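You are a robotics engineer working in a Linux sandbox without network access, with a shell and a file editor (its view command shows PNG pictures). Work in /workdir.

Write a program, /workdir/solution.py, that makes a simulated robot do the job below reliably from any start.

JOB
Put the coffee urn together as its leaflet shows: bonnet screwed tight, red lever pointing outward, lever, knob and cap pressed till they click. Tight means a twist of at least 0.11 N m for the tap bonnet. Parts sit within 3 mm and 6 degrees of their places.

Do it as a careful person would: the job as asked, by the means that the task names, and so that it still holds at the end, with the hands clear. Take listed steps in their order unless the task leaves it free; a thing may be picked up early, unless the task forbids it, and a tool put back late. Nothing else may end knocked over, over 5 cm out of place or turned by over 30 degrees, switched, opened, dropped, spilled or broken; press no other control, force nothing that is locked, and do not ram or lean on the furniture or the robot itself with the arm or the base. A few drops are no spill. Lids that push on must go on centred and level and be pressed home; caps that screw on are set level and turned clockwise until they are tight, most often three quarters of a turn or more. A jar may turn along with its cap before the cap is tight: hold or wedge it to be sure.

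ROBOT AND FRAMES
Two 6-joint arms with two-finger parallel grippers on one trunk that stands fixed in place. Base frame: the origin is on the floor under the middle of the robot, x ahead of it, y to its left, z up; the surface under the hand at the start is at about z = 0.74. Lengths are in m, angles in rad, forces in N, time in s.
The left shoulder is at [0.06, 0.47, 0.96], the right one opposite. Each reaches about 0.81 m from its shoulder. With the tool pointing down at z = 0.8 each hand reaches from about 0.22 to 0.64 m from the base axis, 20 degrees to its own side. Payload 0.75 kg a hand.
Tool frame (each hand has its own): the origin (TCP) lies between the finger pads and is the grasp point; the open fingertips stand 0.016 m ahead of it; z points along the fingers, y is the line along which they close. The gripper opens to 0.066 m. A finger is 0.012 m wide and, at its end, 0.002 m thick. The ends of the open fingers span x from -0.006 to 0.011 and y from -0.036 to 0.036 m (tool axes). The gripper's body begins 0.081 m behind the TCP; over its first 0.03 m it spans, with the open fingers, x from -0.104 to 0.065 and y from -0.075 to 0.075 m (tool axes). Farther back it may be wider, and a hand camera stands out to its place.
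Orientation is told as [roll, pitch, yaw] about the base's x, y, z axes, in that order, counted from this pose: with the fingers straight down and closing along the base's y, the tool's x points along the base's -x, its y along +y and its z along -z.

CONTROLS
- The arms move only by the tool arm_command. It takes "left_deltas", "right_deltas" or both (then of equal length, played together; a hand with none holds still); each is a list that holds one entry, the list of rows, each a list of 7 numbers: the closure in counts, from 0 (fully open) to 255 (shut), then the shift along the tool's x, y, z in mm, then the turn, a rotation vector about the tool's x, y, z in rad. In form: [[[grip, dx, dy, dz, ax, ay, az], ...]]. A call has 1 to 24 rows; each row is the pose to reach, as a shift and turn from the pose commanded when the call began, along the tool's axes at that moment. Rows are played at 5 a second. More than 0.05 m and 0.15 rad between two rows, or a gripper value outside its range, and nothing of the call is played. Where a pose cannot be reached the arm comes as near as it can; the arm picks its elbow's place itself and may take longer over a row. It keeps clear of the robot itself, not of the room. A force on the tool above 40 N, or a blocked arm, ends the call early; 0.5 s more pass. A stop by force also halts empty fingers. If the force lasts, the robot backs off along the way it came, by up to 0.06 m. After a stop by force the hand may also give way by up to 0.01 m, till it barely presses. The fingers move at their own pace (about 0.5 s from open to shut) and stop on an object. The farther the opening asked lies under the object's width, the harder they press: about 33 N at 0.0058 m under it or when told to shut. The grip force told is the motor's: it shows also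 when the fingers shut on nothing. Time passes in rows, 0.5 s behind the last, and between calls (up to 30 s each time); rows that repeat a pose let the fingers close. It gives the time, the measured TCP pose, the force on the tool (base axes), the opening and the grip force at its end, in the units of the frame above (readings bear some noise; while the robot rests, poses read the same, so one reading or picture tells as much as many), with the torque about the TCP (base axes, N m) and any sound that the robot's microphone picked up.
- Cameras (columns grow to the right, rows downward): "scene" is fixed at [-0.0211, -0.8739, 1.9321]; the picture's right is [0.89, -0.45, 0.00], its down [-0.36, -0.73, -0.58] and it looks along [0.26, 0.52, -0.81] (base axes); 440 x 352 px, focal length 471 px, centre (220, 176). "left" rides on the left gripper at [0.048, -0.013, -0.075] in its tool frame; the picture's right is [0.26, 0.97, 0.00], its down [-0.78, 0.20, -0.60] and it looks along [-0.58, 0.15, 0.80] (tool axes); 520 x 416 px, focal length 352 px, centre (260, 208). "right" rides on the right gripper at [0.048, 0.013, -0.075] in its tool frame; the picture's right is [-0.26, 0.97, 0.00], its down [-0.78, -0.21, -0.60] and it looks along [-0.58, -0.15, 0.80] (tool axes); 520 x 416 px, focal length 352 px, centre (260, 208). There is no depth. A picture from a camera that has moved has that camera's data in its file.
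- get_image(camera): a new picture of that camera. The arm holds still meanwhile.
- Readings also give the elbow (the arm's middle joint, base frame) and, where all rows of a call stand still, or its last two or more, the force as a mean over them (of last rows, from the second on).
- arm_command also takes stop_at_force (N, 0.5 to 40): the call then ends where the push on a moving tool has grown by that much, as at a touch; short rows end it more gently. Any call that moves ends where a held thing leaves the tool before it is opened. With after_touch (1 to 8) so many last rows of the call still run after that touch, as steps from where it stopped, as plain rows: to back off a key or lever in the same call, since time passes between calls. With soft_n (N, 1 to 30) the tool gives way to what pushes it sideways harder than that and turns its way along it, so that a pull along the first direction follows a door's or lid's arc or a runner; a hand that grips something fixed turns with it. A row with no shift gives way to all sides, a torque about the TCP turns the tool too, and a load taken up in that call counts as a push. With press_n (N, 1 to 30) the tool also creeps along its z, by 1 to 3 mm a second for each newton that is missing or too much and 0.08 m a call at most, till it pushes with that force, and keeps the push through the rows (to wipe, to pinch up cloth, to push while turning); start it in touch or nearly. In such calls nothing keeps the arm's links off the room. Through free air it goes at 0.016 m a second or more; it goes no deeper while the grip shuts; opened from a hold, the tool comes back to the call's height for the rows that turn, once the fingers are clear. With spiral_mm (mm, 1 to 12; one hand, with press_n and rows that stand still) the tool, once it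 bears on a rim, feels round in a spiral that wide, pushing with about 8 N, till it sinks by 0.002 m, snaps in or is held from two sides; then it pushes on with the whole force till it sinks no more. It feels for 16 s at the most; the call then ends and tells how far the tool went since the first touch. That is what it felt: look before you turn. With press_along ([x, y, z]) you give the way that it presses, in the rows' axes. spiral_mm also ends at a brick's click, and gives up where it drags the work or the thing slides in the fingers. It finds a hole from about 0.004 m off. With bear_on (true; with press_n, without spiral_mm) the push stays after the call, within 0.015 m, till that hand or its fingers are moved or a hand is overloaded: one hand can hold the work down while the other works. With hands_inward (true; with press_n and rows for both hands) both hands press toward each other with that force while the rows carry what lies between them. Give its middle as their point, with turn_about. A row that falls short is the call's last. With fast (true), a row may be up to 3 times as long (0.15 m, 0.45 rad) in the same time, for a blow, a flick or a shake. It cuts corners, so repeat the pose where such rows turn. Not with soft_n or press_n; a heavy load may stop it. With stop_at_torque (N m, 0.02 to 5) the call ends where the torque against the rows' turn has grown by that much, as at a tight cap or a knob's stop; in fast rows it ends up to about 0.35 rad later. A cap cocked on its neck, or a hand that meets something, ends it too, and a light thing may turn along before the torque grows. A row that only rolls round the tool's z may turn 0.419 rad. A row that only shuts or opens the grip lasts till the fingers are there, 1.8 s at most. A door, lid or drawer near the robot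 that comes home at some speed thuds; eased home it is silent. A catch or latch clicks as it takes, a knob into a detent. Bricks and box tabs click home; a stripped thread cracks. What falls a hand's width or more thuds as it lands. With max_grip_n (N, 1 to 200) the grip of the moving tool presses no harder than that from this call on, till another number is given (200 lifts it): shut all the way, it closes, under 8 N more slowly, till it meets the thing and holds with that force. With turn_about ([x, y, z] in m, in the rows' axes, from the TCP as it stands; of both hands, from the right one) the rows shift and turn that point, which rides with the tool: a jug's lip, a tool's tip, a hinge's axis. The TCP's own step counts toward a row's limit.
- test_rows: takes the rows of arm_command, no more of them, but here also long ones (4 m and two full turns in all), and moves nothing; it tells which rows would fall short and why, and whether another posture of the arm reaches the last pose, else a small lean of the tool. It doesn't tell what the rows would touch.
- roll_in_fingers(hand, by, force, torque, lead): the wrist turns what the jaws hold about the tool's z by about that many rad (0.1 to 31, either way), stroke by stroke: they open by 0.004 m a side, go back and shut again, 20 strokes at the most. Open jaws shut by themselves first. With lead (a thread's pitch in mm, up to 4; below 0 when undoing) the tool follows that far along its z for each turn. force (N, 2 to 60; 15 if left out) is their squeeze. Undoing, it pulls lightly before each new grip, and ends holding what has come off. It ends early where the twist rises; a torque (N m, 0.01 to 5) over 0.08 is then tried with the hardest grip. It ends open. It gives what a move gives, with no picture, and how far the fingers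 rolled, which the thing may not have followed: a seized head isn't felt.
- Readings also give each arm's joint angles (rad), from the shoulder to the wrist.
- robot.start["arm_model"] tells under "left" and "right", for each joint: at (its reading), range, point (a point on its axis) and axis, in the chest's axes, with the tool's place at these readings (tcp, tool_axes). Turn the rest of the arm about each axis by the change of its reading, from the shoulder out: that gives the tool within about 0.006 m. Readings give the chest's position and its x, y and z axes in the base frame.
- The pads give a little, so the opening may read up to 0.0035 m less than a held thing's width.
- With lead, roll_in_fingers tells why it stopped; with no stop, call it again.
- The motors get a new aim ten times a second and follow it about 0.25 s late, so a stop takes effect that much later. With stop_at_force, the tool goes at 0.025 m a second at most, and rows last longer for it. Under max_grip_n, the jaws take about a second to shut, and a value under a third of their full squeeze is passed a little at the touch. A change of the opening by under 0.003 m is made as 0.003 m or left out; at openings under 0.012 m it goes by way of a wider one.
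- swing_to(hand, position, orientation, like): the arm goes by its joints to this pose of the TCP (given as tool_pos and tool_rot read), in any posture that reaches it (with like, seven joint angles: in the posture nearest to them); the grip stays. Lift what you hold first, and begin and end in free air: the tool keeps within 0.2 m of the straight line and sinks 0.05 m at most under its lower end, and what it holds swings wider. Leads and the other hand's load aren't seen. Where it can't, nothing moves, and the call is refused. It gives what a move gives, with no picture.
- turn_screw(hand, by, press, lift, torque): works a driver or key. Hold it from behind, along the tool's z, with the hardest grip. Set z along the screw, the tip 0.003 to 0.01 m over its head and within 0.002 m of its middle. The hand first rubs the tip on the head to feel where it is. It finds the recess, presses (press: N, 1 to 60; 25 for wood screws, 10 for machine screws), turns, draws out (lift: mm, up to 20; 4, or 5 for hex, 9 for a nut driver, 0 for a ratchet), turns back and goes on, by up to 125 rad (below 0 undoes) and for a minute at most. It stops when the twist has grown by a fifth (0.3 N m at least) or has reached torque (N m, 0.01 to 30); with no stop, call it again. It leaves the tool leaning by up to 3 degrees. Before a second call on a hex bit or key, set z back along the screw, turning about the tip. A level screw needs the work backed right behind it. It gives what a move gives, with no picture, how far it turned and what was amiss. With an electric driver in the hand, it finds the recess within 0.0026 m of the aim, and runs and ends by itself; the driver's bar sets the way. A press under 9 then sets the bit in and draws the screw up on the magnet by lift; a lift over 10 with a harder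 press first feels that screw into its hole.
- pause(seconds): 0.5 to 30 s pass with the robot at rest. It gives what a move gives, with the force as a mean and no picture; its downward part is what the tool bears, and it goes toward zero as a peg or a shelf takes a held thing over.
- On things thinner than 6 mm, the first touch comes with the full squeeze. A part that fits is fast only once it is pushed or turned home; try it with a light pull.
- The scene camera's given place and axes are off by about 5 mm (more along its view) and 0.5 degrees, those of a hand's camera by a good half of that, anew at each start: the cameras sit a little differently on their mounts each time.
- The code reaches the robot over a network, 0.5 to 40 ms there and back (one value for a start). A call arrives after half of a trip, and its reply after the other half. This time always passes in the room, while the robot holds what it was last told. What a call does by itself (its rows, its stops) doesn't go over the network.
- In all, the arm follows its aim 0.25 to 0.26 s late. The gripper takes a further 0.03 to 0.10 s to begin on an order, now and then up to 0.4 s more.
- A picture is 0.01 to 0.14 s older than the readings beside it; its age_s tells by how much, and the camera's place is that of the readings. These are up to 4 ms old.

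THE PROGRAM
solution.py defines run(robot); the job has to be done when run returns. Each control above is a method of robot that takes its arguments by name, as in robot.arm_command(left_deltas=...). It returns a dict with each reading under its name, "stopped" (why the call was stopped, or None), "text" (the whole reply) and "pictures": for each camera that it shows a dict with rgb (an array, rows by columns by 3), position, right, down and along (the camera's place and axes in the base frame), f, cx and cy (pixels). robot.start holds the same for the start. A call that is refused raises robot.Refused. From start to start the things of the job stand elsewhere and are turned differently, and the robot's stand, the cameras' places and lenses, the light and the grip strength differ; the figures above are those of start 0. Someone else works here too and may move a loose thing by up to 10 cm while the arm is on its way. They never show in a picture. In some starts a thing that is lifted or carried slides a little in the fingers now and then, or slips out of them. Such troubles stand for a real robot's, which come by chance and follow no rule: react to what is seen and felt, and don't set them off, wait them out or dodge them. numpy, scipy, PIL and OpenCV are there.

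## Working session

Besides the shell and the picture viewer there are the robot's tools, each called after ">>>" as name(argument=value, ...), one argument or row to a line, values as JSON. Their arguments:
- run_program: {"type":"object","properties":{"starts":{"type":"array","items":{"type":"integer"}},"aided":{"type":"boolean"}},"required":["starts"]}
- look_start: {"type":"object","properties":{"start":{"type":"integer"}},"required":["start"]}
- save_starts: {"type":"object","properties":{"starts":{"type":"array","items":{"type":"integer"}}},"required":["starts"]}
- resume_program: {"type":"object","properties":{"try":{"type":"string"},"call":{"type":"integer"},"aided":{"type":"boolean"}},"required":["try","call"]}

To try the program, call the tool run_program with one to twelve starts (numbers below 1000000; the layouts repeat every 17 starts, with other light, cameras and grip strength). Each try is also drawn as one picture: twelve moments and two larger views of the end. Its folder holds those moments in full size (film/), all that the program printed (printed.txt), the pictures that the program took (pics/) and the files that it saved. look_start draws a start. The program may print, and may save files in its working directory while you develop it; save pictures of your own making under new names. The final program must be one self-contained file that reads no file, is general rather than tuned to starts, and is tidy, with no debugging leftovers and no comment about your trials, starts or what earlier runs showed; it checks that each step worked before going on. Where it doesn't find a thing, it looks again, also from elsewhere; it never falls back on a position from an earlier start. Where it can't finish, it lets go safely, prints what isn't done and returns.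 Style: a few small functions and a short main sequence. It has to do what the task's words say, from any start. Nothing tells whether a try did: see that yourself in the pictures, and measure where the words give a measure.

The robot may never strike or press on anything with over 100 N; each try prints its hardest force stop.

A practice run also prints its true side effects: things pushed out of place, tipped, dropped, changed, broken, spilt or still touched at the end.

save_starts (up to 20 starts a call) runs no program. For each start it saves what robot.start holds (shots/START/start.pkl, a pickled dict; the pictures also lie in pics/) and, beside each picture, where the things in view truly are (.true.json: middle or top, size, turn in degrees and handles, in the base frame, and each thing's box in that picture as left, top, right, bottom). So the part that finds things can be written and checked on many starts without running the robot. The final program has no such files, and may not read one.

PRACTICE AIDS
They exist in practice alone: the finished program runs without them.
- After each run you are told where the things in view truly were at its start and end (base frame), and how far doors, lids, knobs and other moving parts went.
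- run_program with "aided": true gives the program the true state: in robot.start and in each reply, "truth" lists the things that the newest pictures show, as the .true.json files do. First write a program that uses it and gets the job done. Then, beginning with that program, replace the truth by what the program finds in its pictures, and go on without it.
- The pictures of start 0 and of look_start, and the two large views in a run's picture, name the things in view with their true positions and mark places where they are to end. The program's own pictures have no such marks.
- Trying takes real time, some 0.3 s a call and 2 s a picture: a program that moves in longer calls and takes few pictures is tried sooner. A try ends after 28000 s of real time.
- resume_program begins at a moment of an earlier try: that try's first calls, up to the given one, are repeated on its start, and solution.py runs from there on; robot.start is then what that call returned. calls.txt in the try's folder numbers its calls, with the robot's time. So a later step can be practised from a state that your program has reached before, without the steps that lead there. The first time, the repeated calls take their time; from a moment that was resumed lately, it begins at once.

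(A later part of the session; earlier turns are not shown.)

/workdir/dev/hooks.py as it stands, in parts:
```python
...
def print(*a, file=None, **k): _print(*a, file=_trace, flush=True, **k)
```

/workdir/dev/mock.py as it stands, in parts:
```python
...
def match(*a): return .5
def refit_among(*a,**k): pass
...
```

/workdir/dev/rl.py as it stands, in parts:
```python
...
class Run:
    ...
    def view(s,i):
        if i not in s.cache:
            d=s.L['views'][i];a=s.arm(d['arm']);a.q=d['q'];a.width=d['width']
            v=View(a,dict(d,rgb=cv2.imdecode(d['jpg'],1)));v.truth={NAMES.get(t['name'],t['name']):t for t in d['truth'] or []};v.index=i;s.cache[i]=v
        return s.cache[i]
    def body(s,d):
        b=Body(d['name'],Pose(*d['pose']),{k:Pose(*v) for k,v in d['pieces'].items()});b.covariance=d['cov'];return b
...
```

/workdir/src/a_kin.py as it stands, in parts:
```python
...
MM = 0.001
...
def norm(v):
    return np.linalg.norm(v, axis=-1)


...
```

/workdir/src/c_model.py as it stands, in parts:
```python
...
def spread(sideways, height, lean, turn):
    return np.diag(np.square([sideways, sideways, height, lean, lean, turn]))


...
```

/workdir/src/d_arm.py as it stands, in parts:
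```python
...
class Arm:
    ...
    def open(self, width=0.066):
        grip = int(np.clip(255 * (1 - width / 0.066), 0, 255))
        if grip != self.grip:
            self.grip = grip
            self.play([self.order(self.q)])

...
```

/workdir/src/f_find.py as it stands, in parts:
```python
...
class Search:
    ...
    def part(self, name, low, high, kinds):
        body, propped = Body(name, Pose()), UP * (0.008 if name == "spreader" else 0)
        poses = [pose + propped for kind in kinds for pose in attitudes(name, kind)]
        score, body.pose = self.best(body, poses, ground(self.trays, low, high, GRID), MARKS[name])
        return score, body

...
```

```bash
cd /workdir/dev; cat > t30.py <<'E'
# replay the picks' two looks with a further, wider guess
from rl import *
np.set_printoptions(precision=1,suppress=True,linewidth=200,floatmode='fixed')
def locate2(part, views, others, leeway):
    turn = 0.1 if part.name == "lever" or part.fallen else 0.01
    lean = 0.1 if part.name == "lever" else 0.01
    refit_among(part, views, others, [(part.pose, spread(leeway, 0.5 * leeway, lean, turn), 0), (part.pose, spread(leeway, 0.7 * leeway, 0.1, turn), 0.05),
        (part.pose, spread(2.5*leeway, 2 * leeway, lean, turn), 0.05)])
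n=0
for d in sorted(glob.glob('/workdir/runs/02[23]*')):
    r=Run(d.split('/')[-1]);F=r.L['fits'];first={}
    for i,f in enumerate(F):
        if f['tag']=='locate*' and len(f['views'])<=2: first.setdefault(tuple(f['views']),i)
    for vs,i in first.items():
        if len(vs)!=2 or vs[:1] not in first: continue
        j=first[vs[:1]];others=[r.body(o) for o in F[j]['others']];V=[r.view(k) for k in vs];res=[]
        old=max(F[k]['quality'] for k in range(i,min(i+2,len(F))) if F[k]['views']==list(vs));n+=1
        if old>.55: continue
        for loc in (locate,locate2):
            b=r.body(F[j]['before']);loc(b,V[:1],others,3*MM);q1=match(b,V[:1],others);loc(b,V,others,1.5*MM);res.append((b.pose,q1,match(b,V,others)))
        dd=(res[1][0].p-res[0][0].p)*1000
        if norm(dd)>.7: print(d[-11:],b.name,vs,'old %.2f %.2f new %.2f %.2f'%(res[0][1:]+res[1][1:]),dd,flush=True)
    r.cache.clear()
print(n)
E
time python3 t30.py; grep "fit.* v\(185\|201\|205\|245\) " ../runs/023_start80/trace.txt | cut -c1-100 | head -20; python3 - <<'E'
import re,glob,numpy as np
for d in sorted(glob.glob('/workdir/runs/02[23]*/trace.txt')):
    arm='r';E={'r':[],'l':[]}
    for l in open(d):
        if l.startswith(' route'): arm=l.split()[1][0]
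        m=re.match(r'  hold err \[(.*?)\]',l)
        if m: E[arm].append([float(x) for x in m.group(1).split()])
    print(d[14:25],*[f"{a} med {np.median(E[a],0).round(0)} max {np.abs(E[a]).max(0).round(0)}" for a in 'rl' if E[a]])
E
```

```text
023_start79 lever (82, 83) old 0.60 0.40 new 0.60 0.56 [-4.0  0.5  4.1]
023_start80 pump (147, 148) old 0.34 0.30 new 0.51 0.49 [2.4 0.3 5.0]
023_start83 lever (151, 152) old 0.35 0.25 new 0.35 0.32 [-0.7 -2.2 -5.2]
273
  fit458 v185 locate* knob q0.17 d [-0.5  1.3 -0.5 -0.1 -0.0 -0.0]
  fit459 v185 locate* knob q0.18 d [ 0.2  0.4 -0.4 -2.5 -2.0  0.0]
  fit462 v201 examine* knob q0.26 d [ 2.5  0.0  1.4  1.0 -2.0  0.1]
  fit463 v201 examine* knob q0.26 d [ 2.5  0.0  1.3  1.0 -2.0  0.0]
  fit464 v201 examine* knob q0.12 d [ 4.3 -1.2 -0.5 -0.0  0.9  3.1]
  fit465 v201 examine* knob q0.15 d [ 3.3  0.4  0.1 -0.7  3.1 -2.5]
  fit466 v201 examine* knob q0.17 d [ 3.8  0.7 -0.7 -2.9  4.9  0.7]
  fit467 v201 examine* knob q0.19 d [ 3.7  0.9 -0.7 -3.6  3.4  1.5]
  fit468 v201 examine* knob q0.17 d [ 2.0  1.5  0.1 -4.2  2.6 -2.9]
  fit469 v201 examine* knob q0.16 d [ 1.9  0.7  0.3 -1.4  0.4 -0.8]
  fit470 v201 examine* knob q0.16 d [ 1.7  1.4 -2.1  0.3 -0.0 -1.5]
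  fit471 v201 examine* knob q0.15 d [ 1.2 -0.1 -0.7  1.8  0.4 -1.6]
  fit472 v201 examine* knob q0.13 d [ 1.5 -1.3  0.7 -0.7 -0.4 -1.9]
  fit473 v201 examine* knob q0.13 d [ 3.5 -0.8 -1.1 -1.4 -1.4  0.0]
  fit474 v201 examine* knob q0.13 d [ 4.0 -2.0  0.5  0.9  1.4 -1.1]
  fit475 v201 examine* knob q0.12 d [ 3.4 -0.7  0.1  0.0  0.1  0.2]
  fit476 v201 examine* knob q0.14 d [ 3.9 -1.1 -0.1 -0.0 -0.5 -3.1]
  fit477 v201 examine* knob q0.16 d [ 1.9  2.7 -1.5  0.3 -1.1 -1.1]
  fit478 v201 examine* knob q0.18 d [ 2.3  2.3 -1.8 -1.0  1.5  3.0]
  fit479 v201 examine* knob q0.20 d [ 2.6  1.4 -1.4 -1.8  1.7  3.0]
022_start68 r med [-3.  1.  2.] max [6. 2. 4.] l med [2. 1. 4.] max [4. 2. 5.]
022_start69 r med [-6.  2.  3.] max [8. 4. 4.] l med [-2. -1.  2.] max [3. 1. 3.]
022_start71 r med [ 4. -1. -1.] max [6. 3. 2.] l med [-0. -0.  2.] max [1. 2. 6.]
022_start72 r med [ 5. -2.  2.] max [12.  4. 13.] l med [1. 0. 2.] max [2. 1. 3.]
022_start73 r med [-4.  0.  4.] max [5. 1. 7.] l med [4. 1. 1.] max [4. 2. 2.]
022_start74 r med [ 3. -2.  1.] max [4. 3. 3.] l med [ 2. -0.  1.] max [3. 2. 2.]
022_start75 r med [ 1.  1. -2.] max [2. 1. 3.] l med [ 1. -2.  0.] max [1. 2. 0.]
022_start77 r med [0. 0. 4.] max [2. 1. 6.] l med [-1. -1.  1.] max [2. 1. 3.]
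023_start70 r med [-1.  1.  2.] max [3. 1. 5.] l med [-1. -3.  0.] max [2. 3. 1.]
023_start76 r med [-1.  1.  0.] max [3. 1. 2.] l med [-2. -1.  3.] max [3. 2. 5.]
023_start78 r med [0. 0. 1.] max [1. 1. 2.] l med [-1. -2.  1.] max [2. 3. 2.]
023_start79 r med [-4.  0.  2.] max [7. 1. 4.] l med [-6. -1.  7.] max [12.  2. 10.]
023_start80 r med [-6.  3.  5.] max [8. 4. 6.] l med [5. 5. 4.] max [5. 6. 6.]
023_start81 r med [-3.  4.  0.] max [4. 6. 2.] l med [ 2.  0. -0.] max [4. 2. 3.]
023_start82 r med [ 3. -1.  0.] max [4. 2. 2.] l med [-3. -2.  3.] max [4. 2. 3.]
023_start83 r med [-0. -0.  0.] max [1. 1. 4.]
023_start84 r med [-2.  1.  0.] max [4. 3. 3.] l med [-3. -2.  3.] max [4. 2. 3.]
023_start88 r med [5. 0. 1.] max [6. 2. 2.] l med [ 0. -1.  1.] max [2. 3. 2.]
023_start92 r med [1. 0. 0.] max [2. 2. 2.] l med [ 0. -0.  3.] max [2. 1. 3.]
023_start94 r med [0. 0. 3.] max [2. 4. 5.] l med [-1. -1.  1.] max [3. 2. 4.]
real	1m42.815s
user	1m44.341s
sys	0m3.343s
```

```bash
cd /workdir/dev; grep "fit.* v\(205\|245\|246\) " ../runs/023_start80/trace.txt | cut -c1-100; python3 rl.py 023_start80 459 462 $(grep "fit.* v\(205\|245\|246\) " ../runs/023_start80/trace.txt | sed 's/ *fit\([0-9]*\).*/\1/' | sed -n '1p;3p;5p') v185
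```

```text
  fit493 v205 locate* knob q0.16 d [-0.6  1.2  0.0 -0.1 -0.0 -0.0]
  fit494 v205 locate* knob q0.18 d [-0.1 -0.3 -0.0 -4.0 -1.6 -0.0]
  fit563 v245 locate* knob q0.33 d [-1.5  1.6  0.9 -0.2  0.2  0.0]
  fit564 v245 locate* knob q0.41 d [-2.0  0.1  0.9 -7.5  1.1 -0.0]
  fit565 v246 locate* knob q0.33 d [ 0.0  0.5  0.3 -0.6 -0.0 -0.0]
  fit566 v246 locate* knob q0.34 d [ 0.1 -0.2  0.2 -1.9 -0.2  0.0]
```

View /workdir/view/a.png

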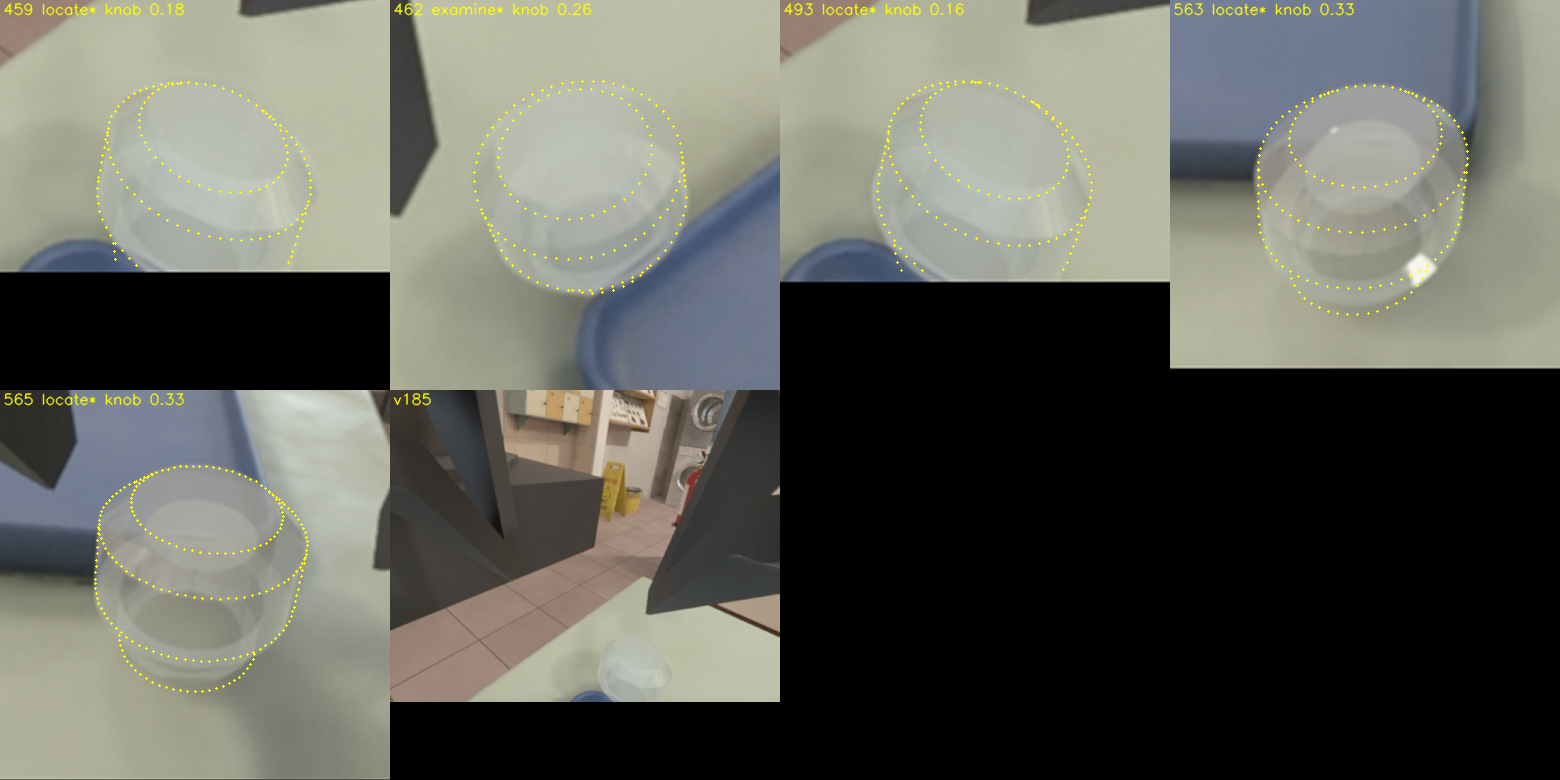

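```bash
cd /workdir; wc -l src/*.py dev/hooks.py dev/tr.py; cat dev/mk.sh
```

```text
  161 src/a_kin.py
  175 src/b_view.py
  237 src/c_model.py
  137 src/d_arm.py
  299 src/e_plan.py
  118 src/f_find.py
  141 src/g_cell.py
  228 src/h_moves.py
  280 src/i_steps.py
   47 src/j_main.py
   48 dev/hooks.py
   76 dev/tr.py
 1947 total
#!/bin/bash
# usage: mk.sh [dev tails...]
cd /workdir; cat src/*.py > solution.py; for t in "$@"; do cat dev/$t.py >> solution.py; done; python3 -m py_compile solution.py && wc -l solution.py
```

```bash
cd /workdir; cat src/a_kin.py src/b_view.py
```

```text
"""Assembles the coffee urn with two arms, guided by the hand cameras."""
import contextlib
import itertools
from dataclasses import dataclass, replace

import cv2
import numpy as np
from scipy.optimize import least_squares
from scipy.spatial.transform import Rotation

MM = 0.001
TABLE = 0.74
UP = np.array([0.0, 0.0, 1.0])
FINGERS_DOWN = np.diag([-1.0, 1.0, -1.0])
JOINT_LOW = np.array([-3.0, -1.75, 0.36, -2.9, -1.75, -2.95])
JOINT_HIGH = np.array([3.0, 1.18, 3.0, 2.9, 2.13, 2.95])
JOINT_STIFFNESS = np.array([50, 265, 227, 12, 37, 10])


class Trouble(Exception):
    """A step did not work out."""


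# ---------------------------------------------------------------- geometry

def rot(vector):
    return cv2.Rodrigues(np.asarray(vector, float))[0]


def rotvec(R):
    return Rotation.from_matrix(R).as_rotvec()


def rot_y(a):
    return rot([0, a, 0])


def rot_z(a):
    return rot([0, 0, a])


def wrap(a):
    return (a + np.pi) % (2 * np.pi) - np.pi


def norm(v):
    return np.linalg.norm(v, axis=-1)


def unit(v):
    return v / (norm(v)[..., None] + 1e-12)


def bearing(v):
    return np.arctan2(v[1], v[0])


class Pose:
    """A rigid frame. `a @ b` chains frames and `a + v` shifts one."""

    def __init__(self, p=(0, 0, 0), R=np.eye(3)):
        self.p, self.R = np.array(p, float), R

    def __matmul__(self, other):
        return Pose(self.out(other.p), self.R @ other.R)

    def __add__(self, shift):
        return Pose(self.p + shift, self.R)

    def inv(self):
        return Pose(-self.p @ self.R, self.R.T)

    def out(self, points):
        return points @ self.R.T + self.p

    def into(self, points):
        return (points - self.p) @ self.R

    def nudged(self, twist):
        return Pose(self.p + twist[:3], rot(twist[3:]) @ self.R)

    def twist_to(self, other):
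        return np.r_[other.p - self.p, rotvec(other.R @ self.R.T)]

    def turned(self, angle, centre):
        return Pose(centre, rot_z(angle)) @ (self + -centre)

    @property
    def axis(self):
        return self.R[:, 2]

    @property
    def yaw(self):
        return bearing(self.R[:, 0])

    @property
    def lean(self):
        return np.arccos(np.clip(self.R[2, 2], -1, 1))


def hand_pose(p, heading, tilt):
    """Fingers down at p, their tips leaning by tilt toward the heading."""
    return Pose(p, rot_z(heading) @ rot_y(-tilt) @ FINGERS_DOWN)


# -------------------------------------------------------------- kinematics

def shoulder(side):
    return np.array([0.06, 0.47 * side, 0.96])


def links(side, q):
    """The tool's pose, and each joint's axis and place. side: 1 left, -1 right."""
    waist = rot_z(-side * q[0])
    upper = waist @ rot_y(q[1])
    fore = upper @ rot_y(q[2])
    rolled = fore @ rot_z(-side * q[3])
    tool = rolled @ rot_y(q[4]) @ rot_z(-side * q[5])
    top = shoulder(side)
    elbow = top + upper @ [0.05955, 0, 0.3]
    wrist = elbow + 0.3 * fore[:, 2]
    axes = [-side * UP, waist[:, 1], waist[:, 1], -side * fore[:, 2], rolled[:, 1], -side * tool[:, 2]]
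    places = [top, top, elbow, wrist, wrist, wrist]
    return Pose(wrist + 0.1997 * tool[:, 2], tool), np.array(axes), np.array(places)


def forward(side, q):
    return links(side, q)[0]


def jacobian(side, q):
    tool, axes, places = links(side, q)
    return np.c_[np.cross(axes, tool.p - places), axes].T


def inverse(side, pose, like=np.zeros(6)):
    """Joint angles for a pose, with the elbow up and the forearm rolled much like `like`. Out of reach, the arm is stretched."""
    wrist = pose.p - 0.1997 * pose.axis - shoulder(side)
    upper, fore, crook = np.hypot(0.05955, 0.3), 0.3, np.arctan2(0.05955, 0.3)
    bend = np.arccos(np.clip((wrist @ wrist - upper**2 - fore**2) / (2 * upper * fore), -1, 1))
    lift = np.arctan2(norm(wrist[:2]), wrist[2]) - np.arctan2(fore * np.sin(bend), upper + fore * np.cos(bend))
    M = (rot_z(bearing(wrist)) @ rot_y(lift + bend)).T @ pose.R
    roll, pitch, spin = -side * bearing(M[:, 2]), np.arccos(np.clip(M[2, 2], -1, 1)), -side * np.arctan2(M[2, 1], -M[2, 0])
    if abs(wrap(roll - like[3])) > np.pi / 2:
        roll, pitch, spin = wrap(roll + np.pi), -pitch, wrap(spin + np.pi)
    return np.array([-side * bearing(wrist), lift - crook, bend + crook, roll, pitch, spin])


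def joint_room(q):
    """How far (rad) the joints stay from the ends of their range and from a straight wrist."""
    return min((q - JOINT_LOW).min(), (JOINT_HIGH - q).min(), abs(q[4]) - 0.25)


def sag_and_friction(side, q):
    """How far each joint rests off its aim under gravity, and the half width of its friction band."""
    tool, axes, places = links(side, q)
    masses = [(0.8, places[1:3].mean(0), 2), (0.9, places[2:4].mean(0), 3), (0.9, tool.out(np.array([-0.012, 0, -0.115])), 6)]
    load = sum((np.cross(centre - places, -9.81 * mass * UP) * axes).sum(1) * (np.arange(6) < joints) for mass, centre, joints in masses)
    sag = load * [0, 2.4, 1.9, 5, 5, 5]
    friction = [1.3, 3.5, 6.5, 4.3, 3.5, 3.5] + np.abs(load) * [0, 1.4, 0, 0, 0, 0]
    return sag / 1000, friction / 1000


# ---------------------------------------------------------------- pictures

def nominal_mount(side):
    along, right = np.array([-0.5767, 0.1528 * side, 0.8025]), np.array([0.2561 * side, 0.9666, 0])
    return Pose([0.0481, -0.0129 * side, -0.075], Rotation.from_matrix(np.c_[right, np.cross(along, right), along]).as_matrix())


def finger_outline(sign, width):
    """A finger's silhouette in the tool frame: root, three corners of the tip, root."""
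    corners = np.array([(24.6, 24.3, -55), (7.5, 1.8, 16), (7.5, 0, 16), (-2.1, 0, 16), (-22.1, 4.2, -55)])
    return (corners * MM + [0, width / 2, 0]) * [1, sign, 1]


def sample(image, pixels):
    """Interpolated values of an image, with its channels along the last axis."""
    flat = pixels.reshape(-1, 2).astype(np.float32)
    padded = np.pad(flat, ((0, 1024 - len(flat) % 1024), (0, 0))).reshape(-1, 1024, 2)
    values = cv2.remap(image, padded, None, cv2.INTER_LINEAR)
    return values.reshape(padded.size // 2, -1)[:len(flat)].reshape(pixels.shape[:-1] + (values.size * 2 // padded.size,))


class View:
    """A hand camera's picture with the readings that go with it."""

    def __init__(self, arm, picture):
        self.arm, self.q, self.width = arm, arm.q, arm.width
        self.rgb, self.f = picture["rgb"], picture["f"]
        self.centre = np.array([picture["cx"], picture["cy"]]) - 0.5
        smooth = cv2.GaussianBlur(np.sqrt(self.rgb.astype(np.float32) + 4), (0, 0), 0.8) * 8
        self.slopes = cv2.Sobel(smooth, -1, 1, 0, ksize=1), cv2.Sobel(smooth, -1, 0, 1, ksize=1)
        self.place()
        self.mask_fingers()

    def place(self):
        self.tool = self.arm.pose_at(self.q)
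        self.camera = self.tool @ self.arm.mount

    def mask_fingers(self):
        hidden = np.zeros(self.rgb.shape[:2], np.uint8)
        for sign in (-1, 1):
            rear = np.array([(21, 7, -35), (21, 60, -35), (-28, 5, -76), (-28, 90, -76)]) * MM
            solid = np.r_[finger_outline(sign, self.width), (rear + [0, self.width / 2, 0]) * [1, sign, 1]]
            pixels = self.pixels(self.tool.out(solid)).round().astype(np.int32)
            for corners in (pixels[:5], pixels[4:]):
                cv2.fillConvexPoly(hidden, cv2.convexHull(corners), 1)
        self.clear = 1 - cv2.dilate(hidden, np.ones((7, 7)))
        self.clear[:3] = self.clear[-3:] = self.clear[:, :3] = self.clear[:, -3:] = 0

    def tints(self):
        """Brightness, blueness and redness of each pixel, all relative to the table's."""
        logs = np.log(cv2.GaussianBlur(self.rgb.astype(np.float32) + 6, (0, 0), 0.7) / self.arm.table_colour)
        return (logs @ [[0, 0, 1], [1, -1, -1], [0, 1, 0]]).astype(np.float32)

    def pixels(self, points):
        local = self.camera.into(points)
        return self.centre + self.f * local[..., :2] / np.maximum(local[..., 2:], 1e-3)

    def on_level(self, pixels, z):
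        """Where the rays through these pixels meet the height z."""
        rays = np.c_[(pixels - self.centre) / self.f, np.ones(len(pixels))] @ self.camera.R.T
        return self.camera.p + rays * (z - self.camera.p[2]) / np.minimum(rays[:, 2:], -1e-3)

    def shows(self, pixels):
        return sample(self.clear, pixels)[..., 0] > 0

    def normals(self, points, tangents):
        pixels = self.pixels(points)
        along = unit(self.pixels(points + 1e-4 * tangents) - pixels)
        return pixels, along[..., ::-1] * [-1, 1]

    def edge_strength(self, pixels, normals):
        """How much more the picture changes across an edge than along it."""
        gx, gy = (sample(slope, pixels) for slope in self.slopes)
        nx, ny = normals[..., :1].astype(np.float32), normals[..., 1:].astype(np.float32)
        return np.maximum(norm(gx * nx + gy * ny) - norm(gx * ny - gy * nx), 0) / np.sqrt(3)

    def nearest_edges(self, pixels, normals, reach):
        """Distance along each normal to the likeliest edge, and a weight for it."""
        steps = np.arange(-reach - 0.5, reach + 0.51, 0.5)
        strength = self.edge_strength(pixels[:, None] + normals[:, None] * steps[:, None], normals[:, None])
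        before, here, after = strength[:, :-2], strength[:, 1:-1], strength[:, 2:]
        score = ((here >= before) & (here > after)) * here / (here + 4) * np.exp(-1.4 * (steps[1:-1] / reach) ** 2)
        best = np.arange(len(pixels)), score.argmax(1)
        a, b, c = before[best], here[best], after[best]
        distance = steps[1:-1][best[1]] + 0.25 * np.clip((a - c) / np.minimum(a - 2 * b + c, -1e-6), -1, 1)
        return distance, (score[best] > 0) * (b / (b + 4)) ** 2 / (1 + (distance / (0.3 * reach)) ** 2)


# ------------------------------------------------------------- calibration

def calibrate_mount(arm, views):
    """Places the camera on the hand so that the open fingers appear where they do."""
    brightest = cv2.GaussianBlur(np.max([view.rgb for view in views], 0)[..., 1], (0, 0), 0.7)
    dark = (brightest < 0.65 * np.median(brightest[:80])).astype(np.uint8)
    outside, inside = (cv2.distanceTransform(part, cv2.DIST_L2, 5) for part in (1 - dark, dark))
    distance = cv2.GaussianBlur(outside - inside + (dark - 0.5).astype(np.float32), (0, 0), 1)
    points = []
    for sign in (-1, 1):
        root, outer, inner, far, far_root = finger_outline(sign, arm.width)
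        points += [np.linspace(outer, 0.55 * outer + 0.45 * root, 14), np.linspace(inner, far, 8)[1:-1],
                   np.linspace(far, 0.5 * (far + far_root), 14)]
    points, view = np.vstack(points), views[0]

    def misfit(shift):
        arm.mount = nominal_mount(arm.side) + shift * MM
        view.place()
        return np.r_[sample(distance, view.pixels(view.tool.out(points)))[:, 0], shift / 3]

    starts = [np.array(shift, float) for shift in itertools.product((-4, 4), repeat=3)]
    fits = [least_squares(misfit, start, loss="cauchy", diff_step=0.03) for start in starts]
    misfit(min(fits, key=lambda result: result.cost).x)


def calibrate_colour(arm, views):
    """Learns how the bare table looks to this camera."""
    grid = np.mgrid[10:510:8, 10:400:8].reshape(2, -1).T.astype(float)
    colours = []
    for view in views:
        x, y, _ = view.on_level(grid, TABLE).T
        colours.append(sample(view.rgb, grid[view.shows(grid) & (x > 0.2) & (x < 0.7) & (np.abs(y) < 0.5)]))
    colours = np.vstack(colours) + 6.0
    arm.table_colour = np.median(colours[colours[:, 2] < 0.98 * colours[:, 1]], 0)


def tray_border(view):
    """Pixels where the blue tray meets the green table."""
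    _, blue, red = view.tints().transpose(2, 0, 1)
    tray = cv2.morphologyEx((blue > 0.2).astype(np.uint8), cv2.MORPH_OPEN, np.ones((3, 3)))
    table = cv2.erode((np.hypot(blue, red) < 0.07).astype(np.uint8), np.ones((5, 5)))
    near = cv2.dilate(table, np.ones((11, 11))) & cv2.dilate(cv2.erode(tray, np.ones((9, 9))), np.ones((15, 15)))
    rims = cv2.findContours(tray, cv2.RETR_EXTERNAL, cv2.CHAIN_APPROX_NONE)[0]
    pixels = np.vstack([np.zeros((0, 2), int)] + [rim[::3, 0] for rim in rims if len(rim) > 150])
    pixels = pixels[near[pixels[:, 1], pixels[:, 0]] > 0].astype(float)
    ground = view.on_level(pixels, TABLE)
    return pixels[view.shows(pixels) & (ground[:, 1] * view.arm.side > 0) & (norm(ground - view.camera.p) < 0.6)]


def outside_tray(tray, points):
    """Signed distance of points from a tray's outline, seen from above."""
    beyond = np.abs(tray.into(points)[..., :2]) - [0.1505, 0.1205]
    return norm(np.maximum(beyond, 0)) + np.minimum(beyond.max(-1), 0) - 0.012


def calibrate_arm(arm, views):
    """Finds the joints' zero errors that make all views agree on the tray. Returns the tray's pose."""
    borders = [tray_border(view) for view in views]
    if sum(len(border) > 30 for border in borders) < 3:
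        raise Trouble("a tray is not in view")
    mount = arm.mount
    spread = np.r_[0.02, 0.007, 0.007, [0.04] * 3, [0.0007] * 3, [0.005] * 3, 0.008, 0.003]

    def misfit(x):
        arm.zero, twist, shift = np.split(x[3:] * spread, [6, 12])
        arm.mount, arm.shift = mount.nudged(twist), np.r_[shift, 0]
        tray, errors = Pose([x[0], x[1], TABLE], rot_z(x[2])), []
        for view, border in zip(views, borders):
            view.place()
            errors.append(np.min([outside_tray(tray, view.on_level(border, TABLE + z)) for z in (0.002, 0.012)], 0))
        return np.concatenate(errors) + 0.0004, tray

    def cost(x, scale):
        errors = misfit(x)[0] / scale
        tool_error = np.mean([view.tool.p - forward(arm.side, view.q).p for view in views], 0)[:2] - [-0.0015, 0]
        return np.r_[0.25 * np.sign(errors) * np.sqrt(np.log1p(errors**2)), x[3:], tool_error / 0.003]

    ground = np.vstack([view.on_level(border, TABLE) for view, border in zip(views, borders)])
    x = np.r_[np.percentile(ground[:, :2], (3, 97), axis=0).mean(0), np.zeros(15)]
    for scale in (0.02, 0.008, 0.003, 0.001):
        x = least_squares(cost, x, args=[scale], x_scale=np.r_[0.01, 0.01, 0.03, np.ones(14)], max_nfev=15).x
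    errors, tray = misfit(x)
    if np.mean(np.abs(errors) < 0.002) < 0.6:
        raise Trouble("the views disagree about a tray")
    return tray
```

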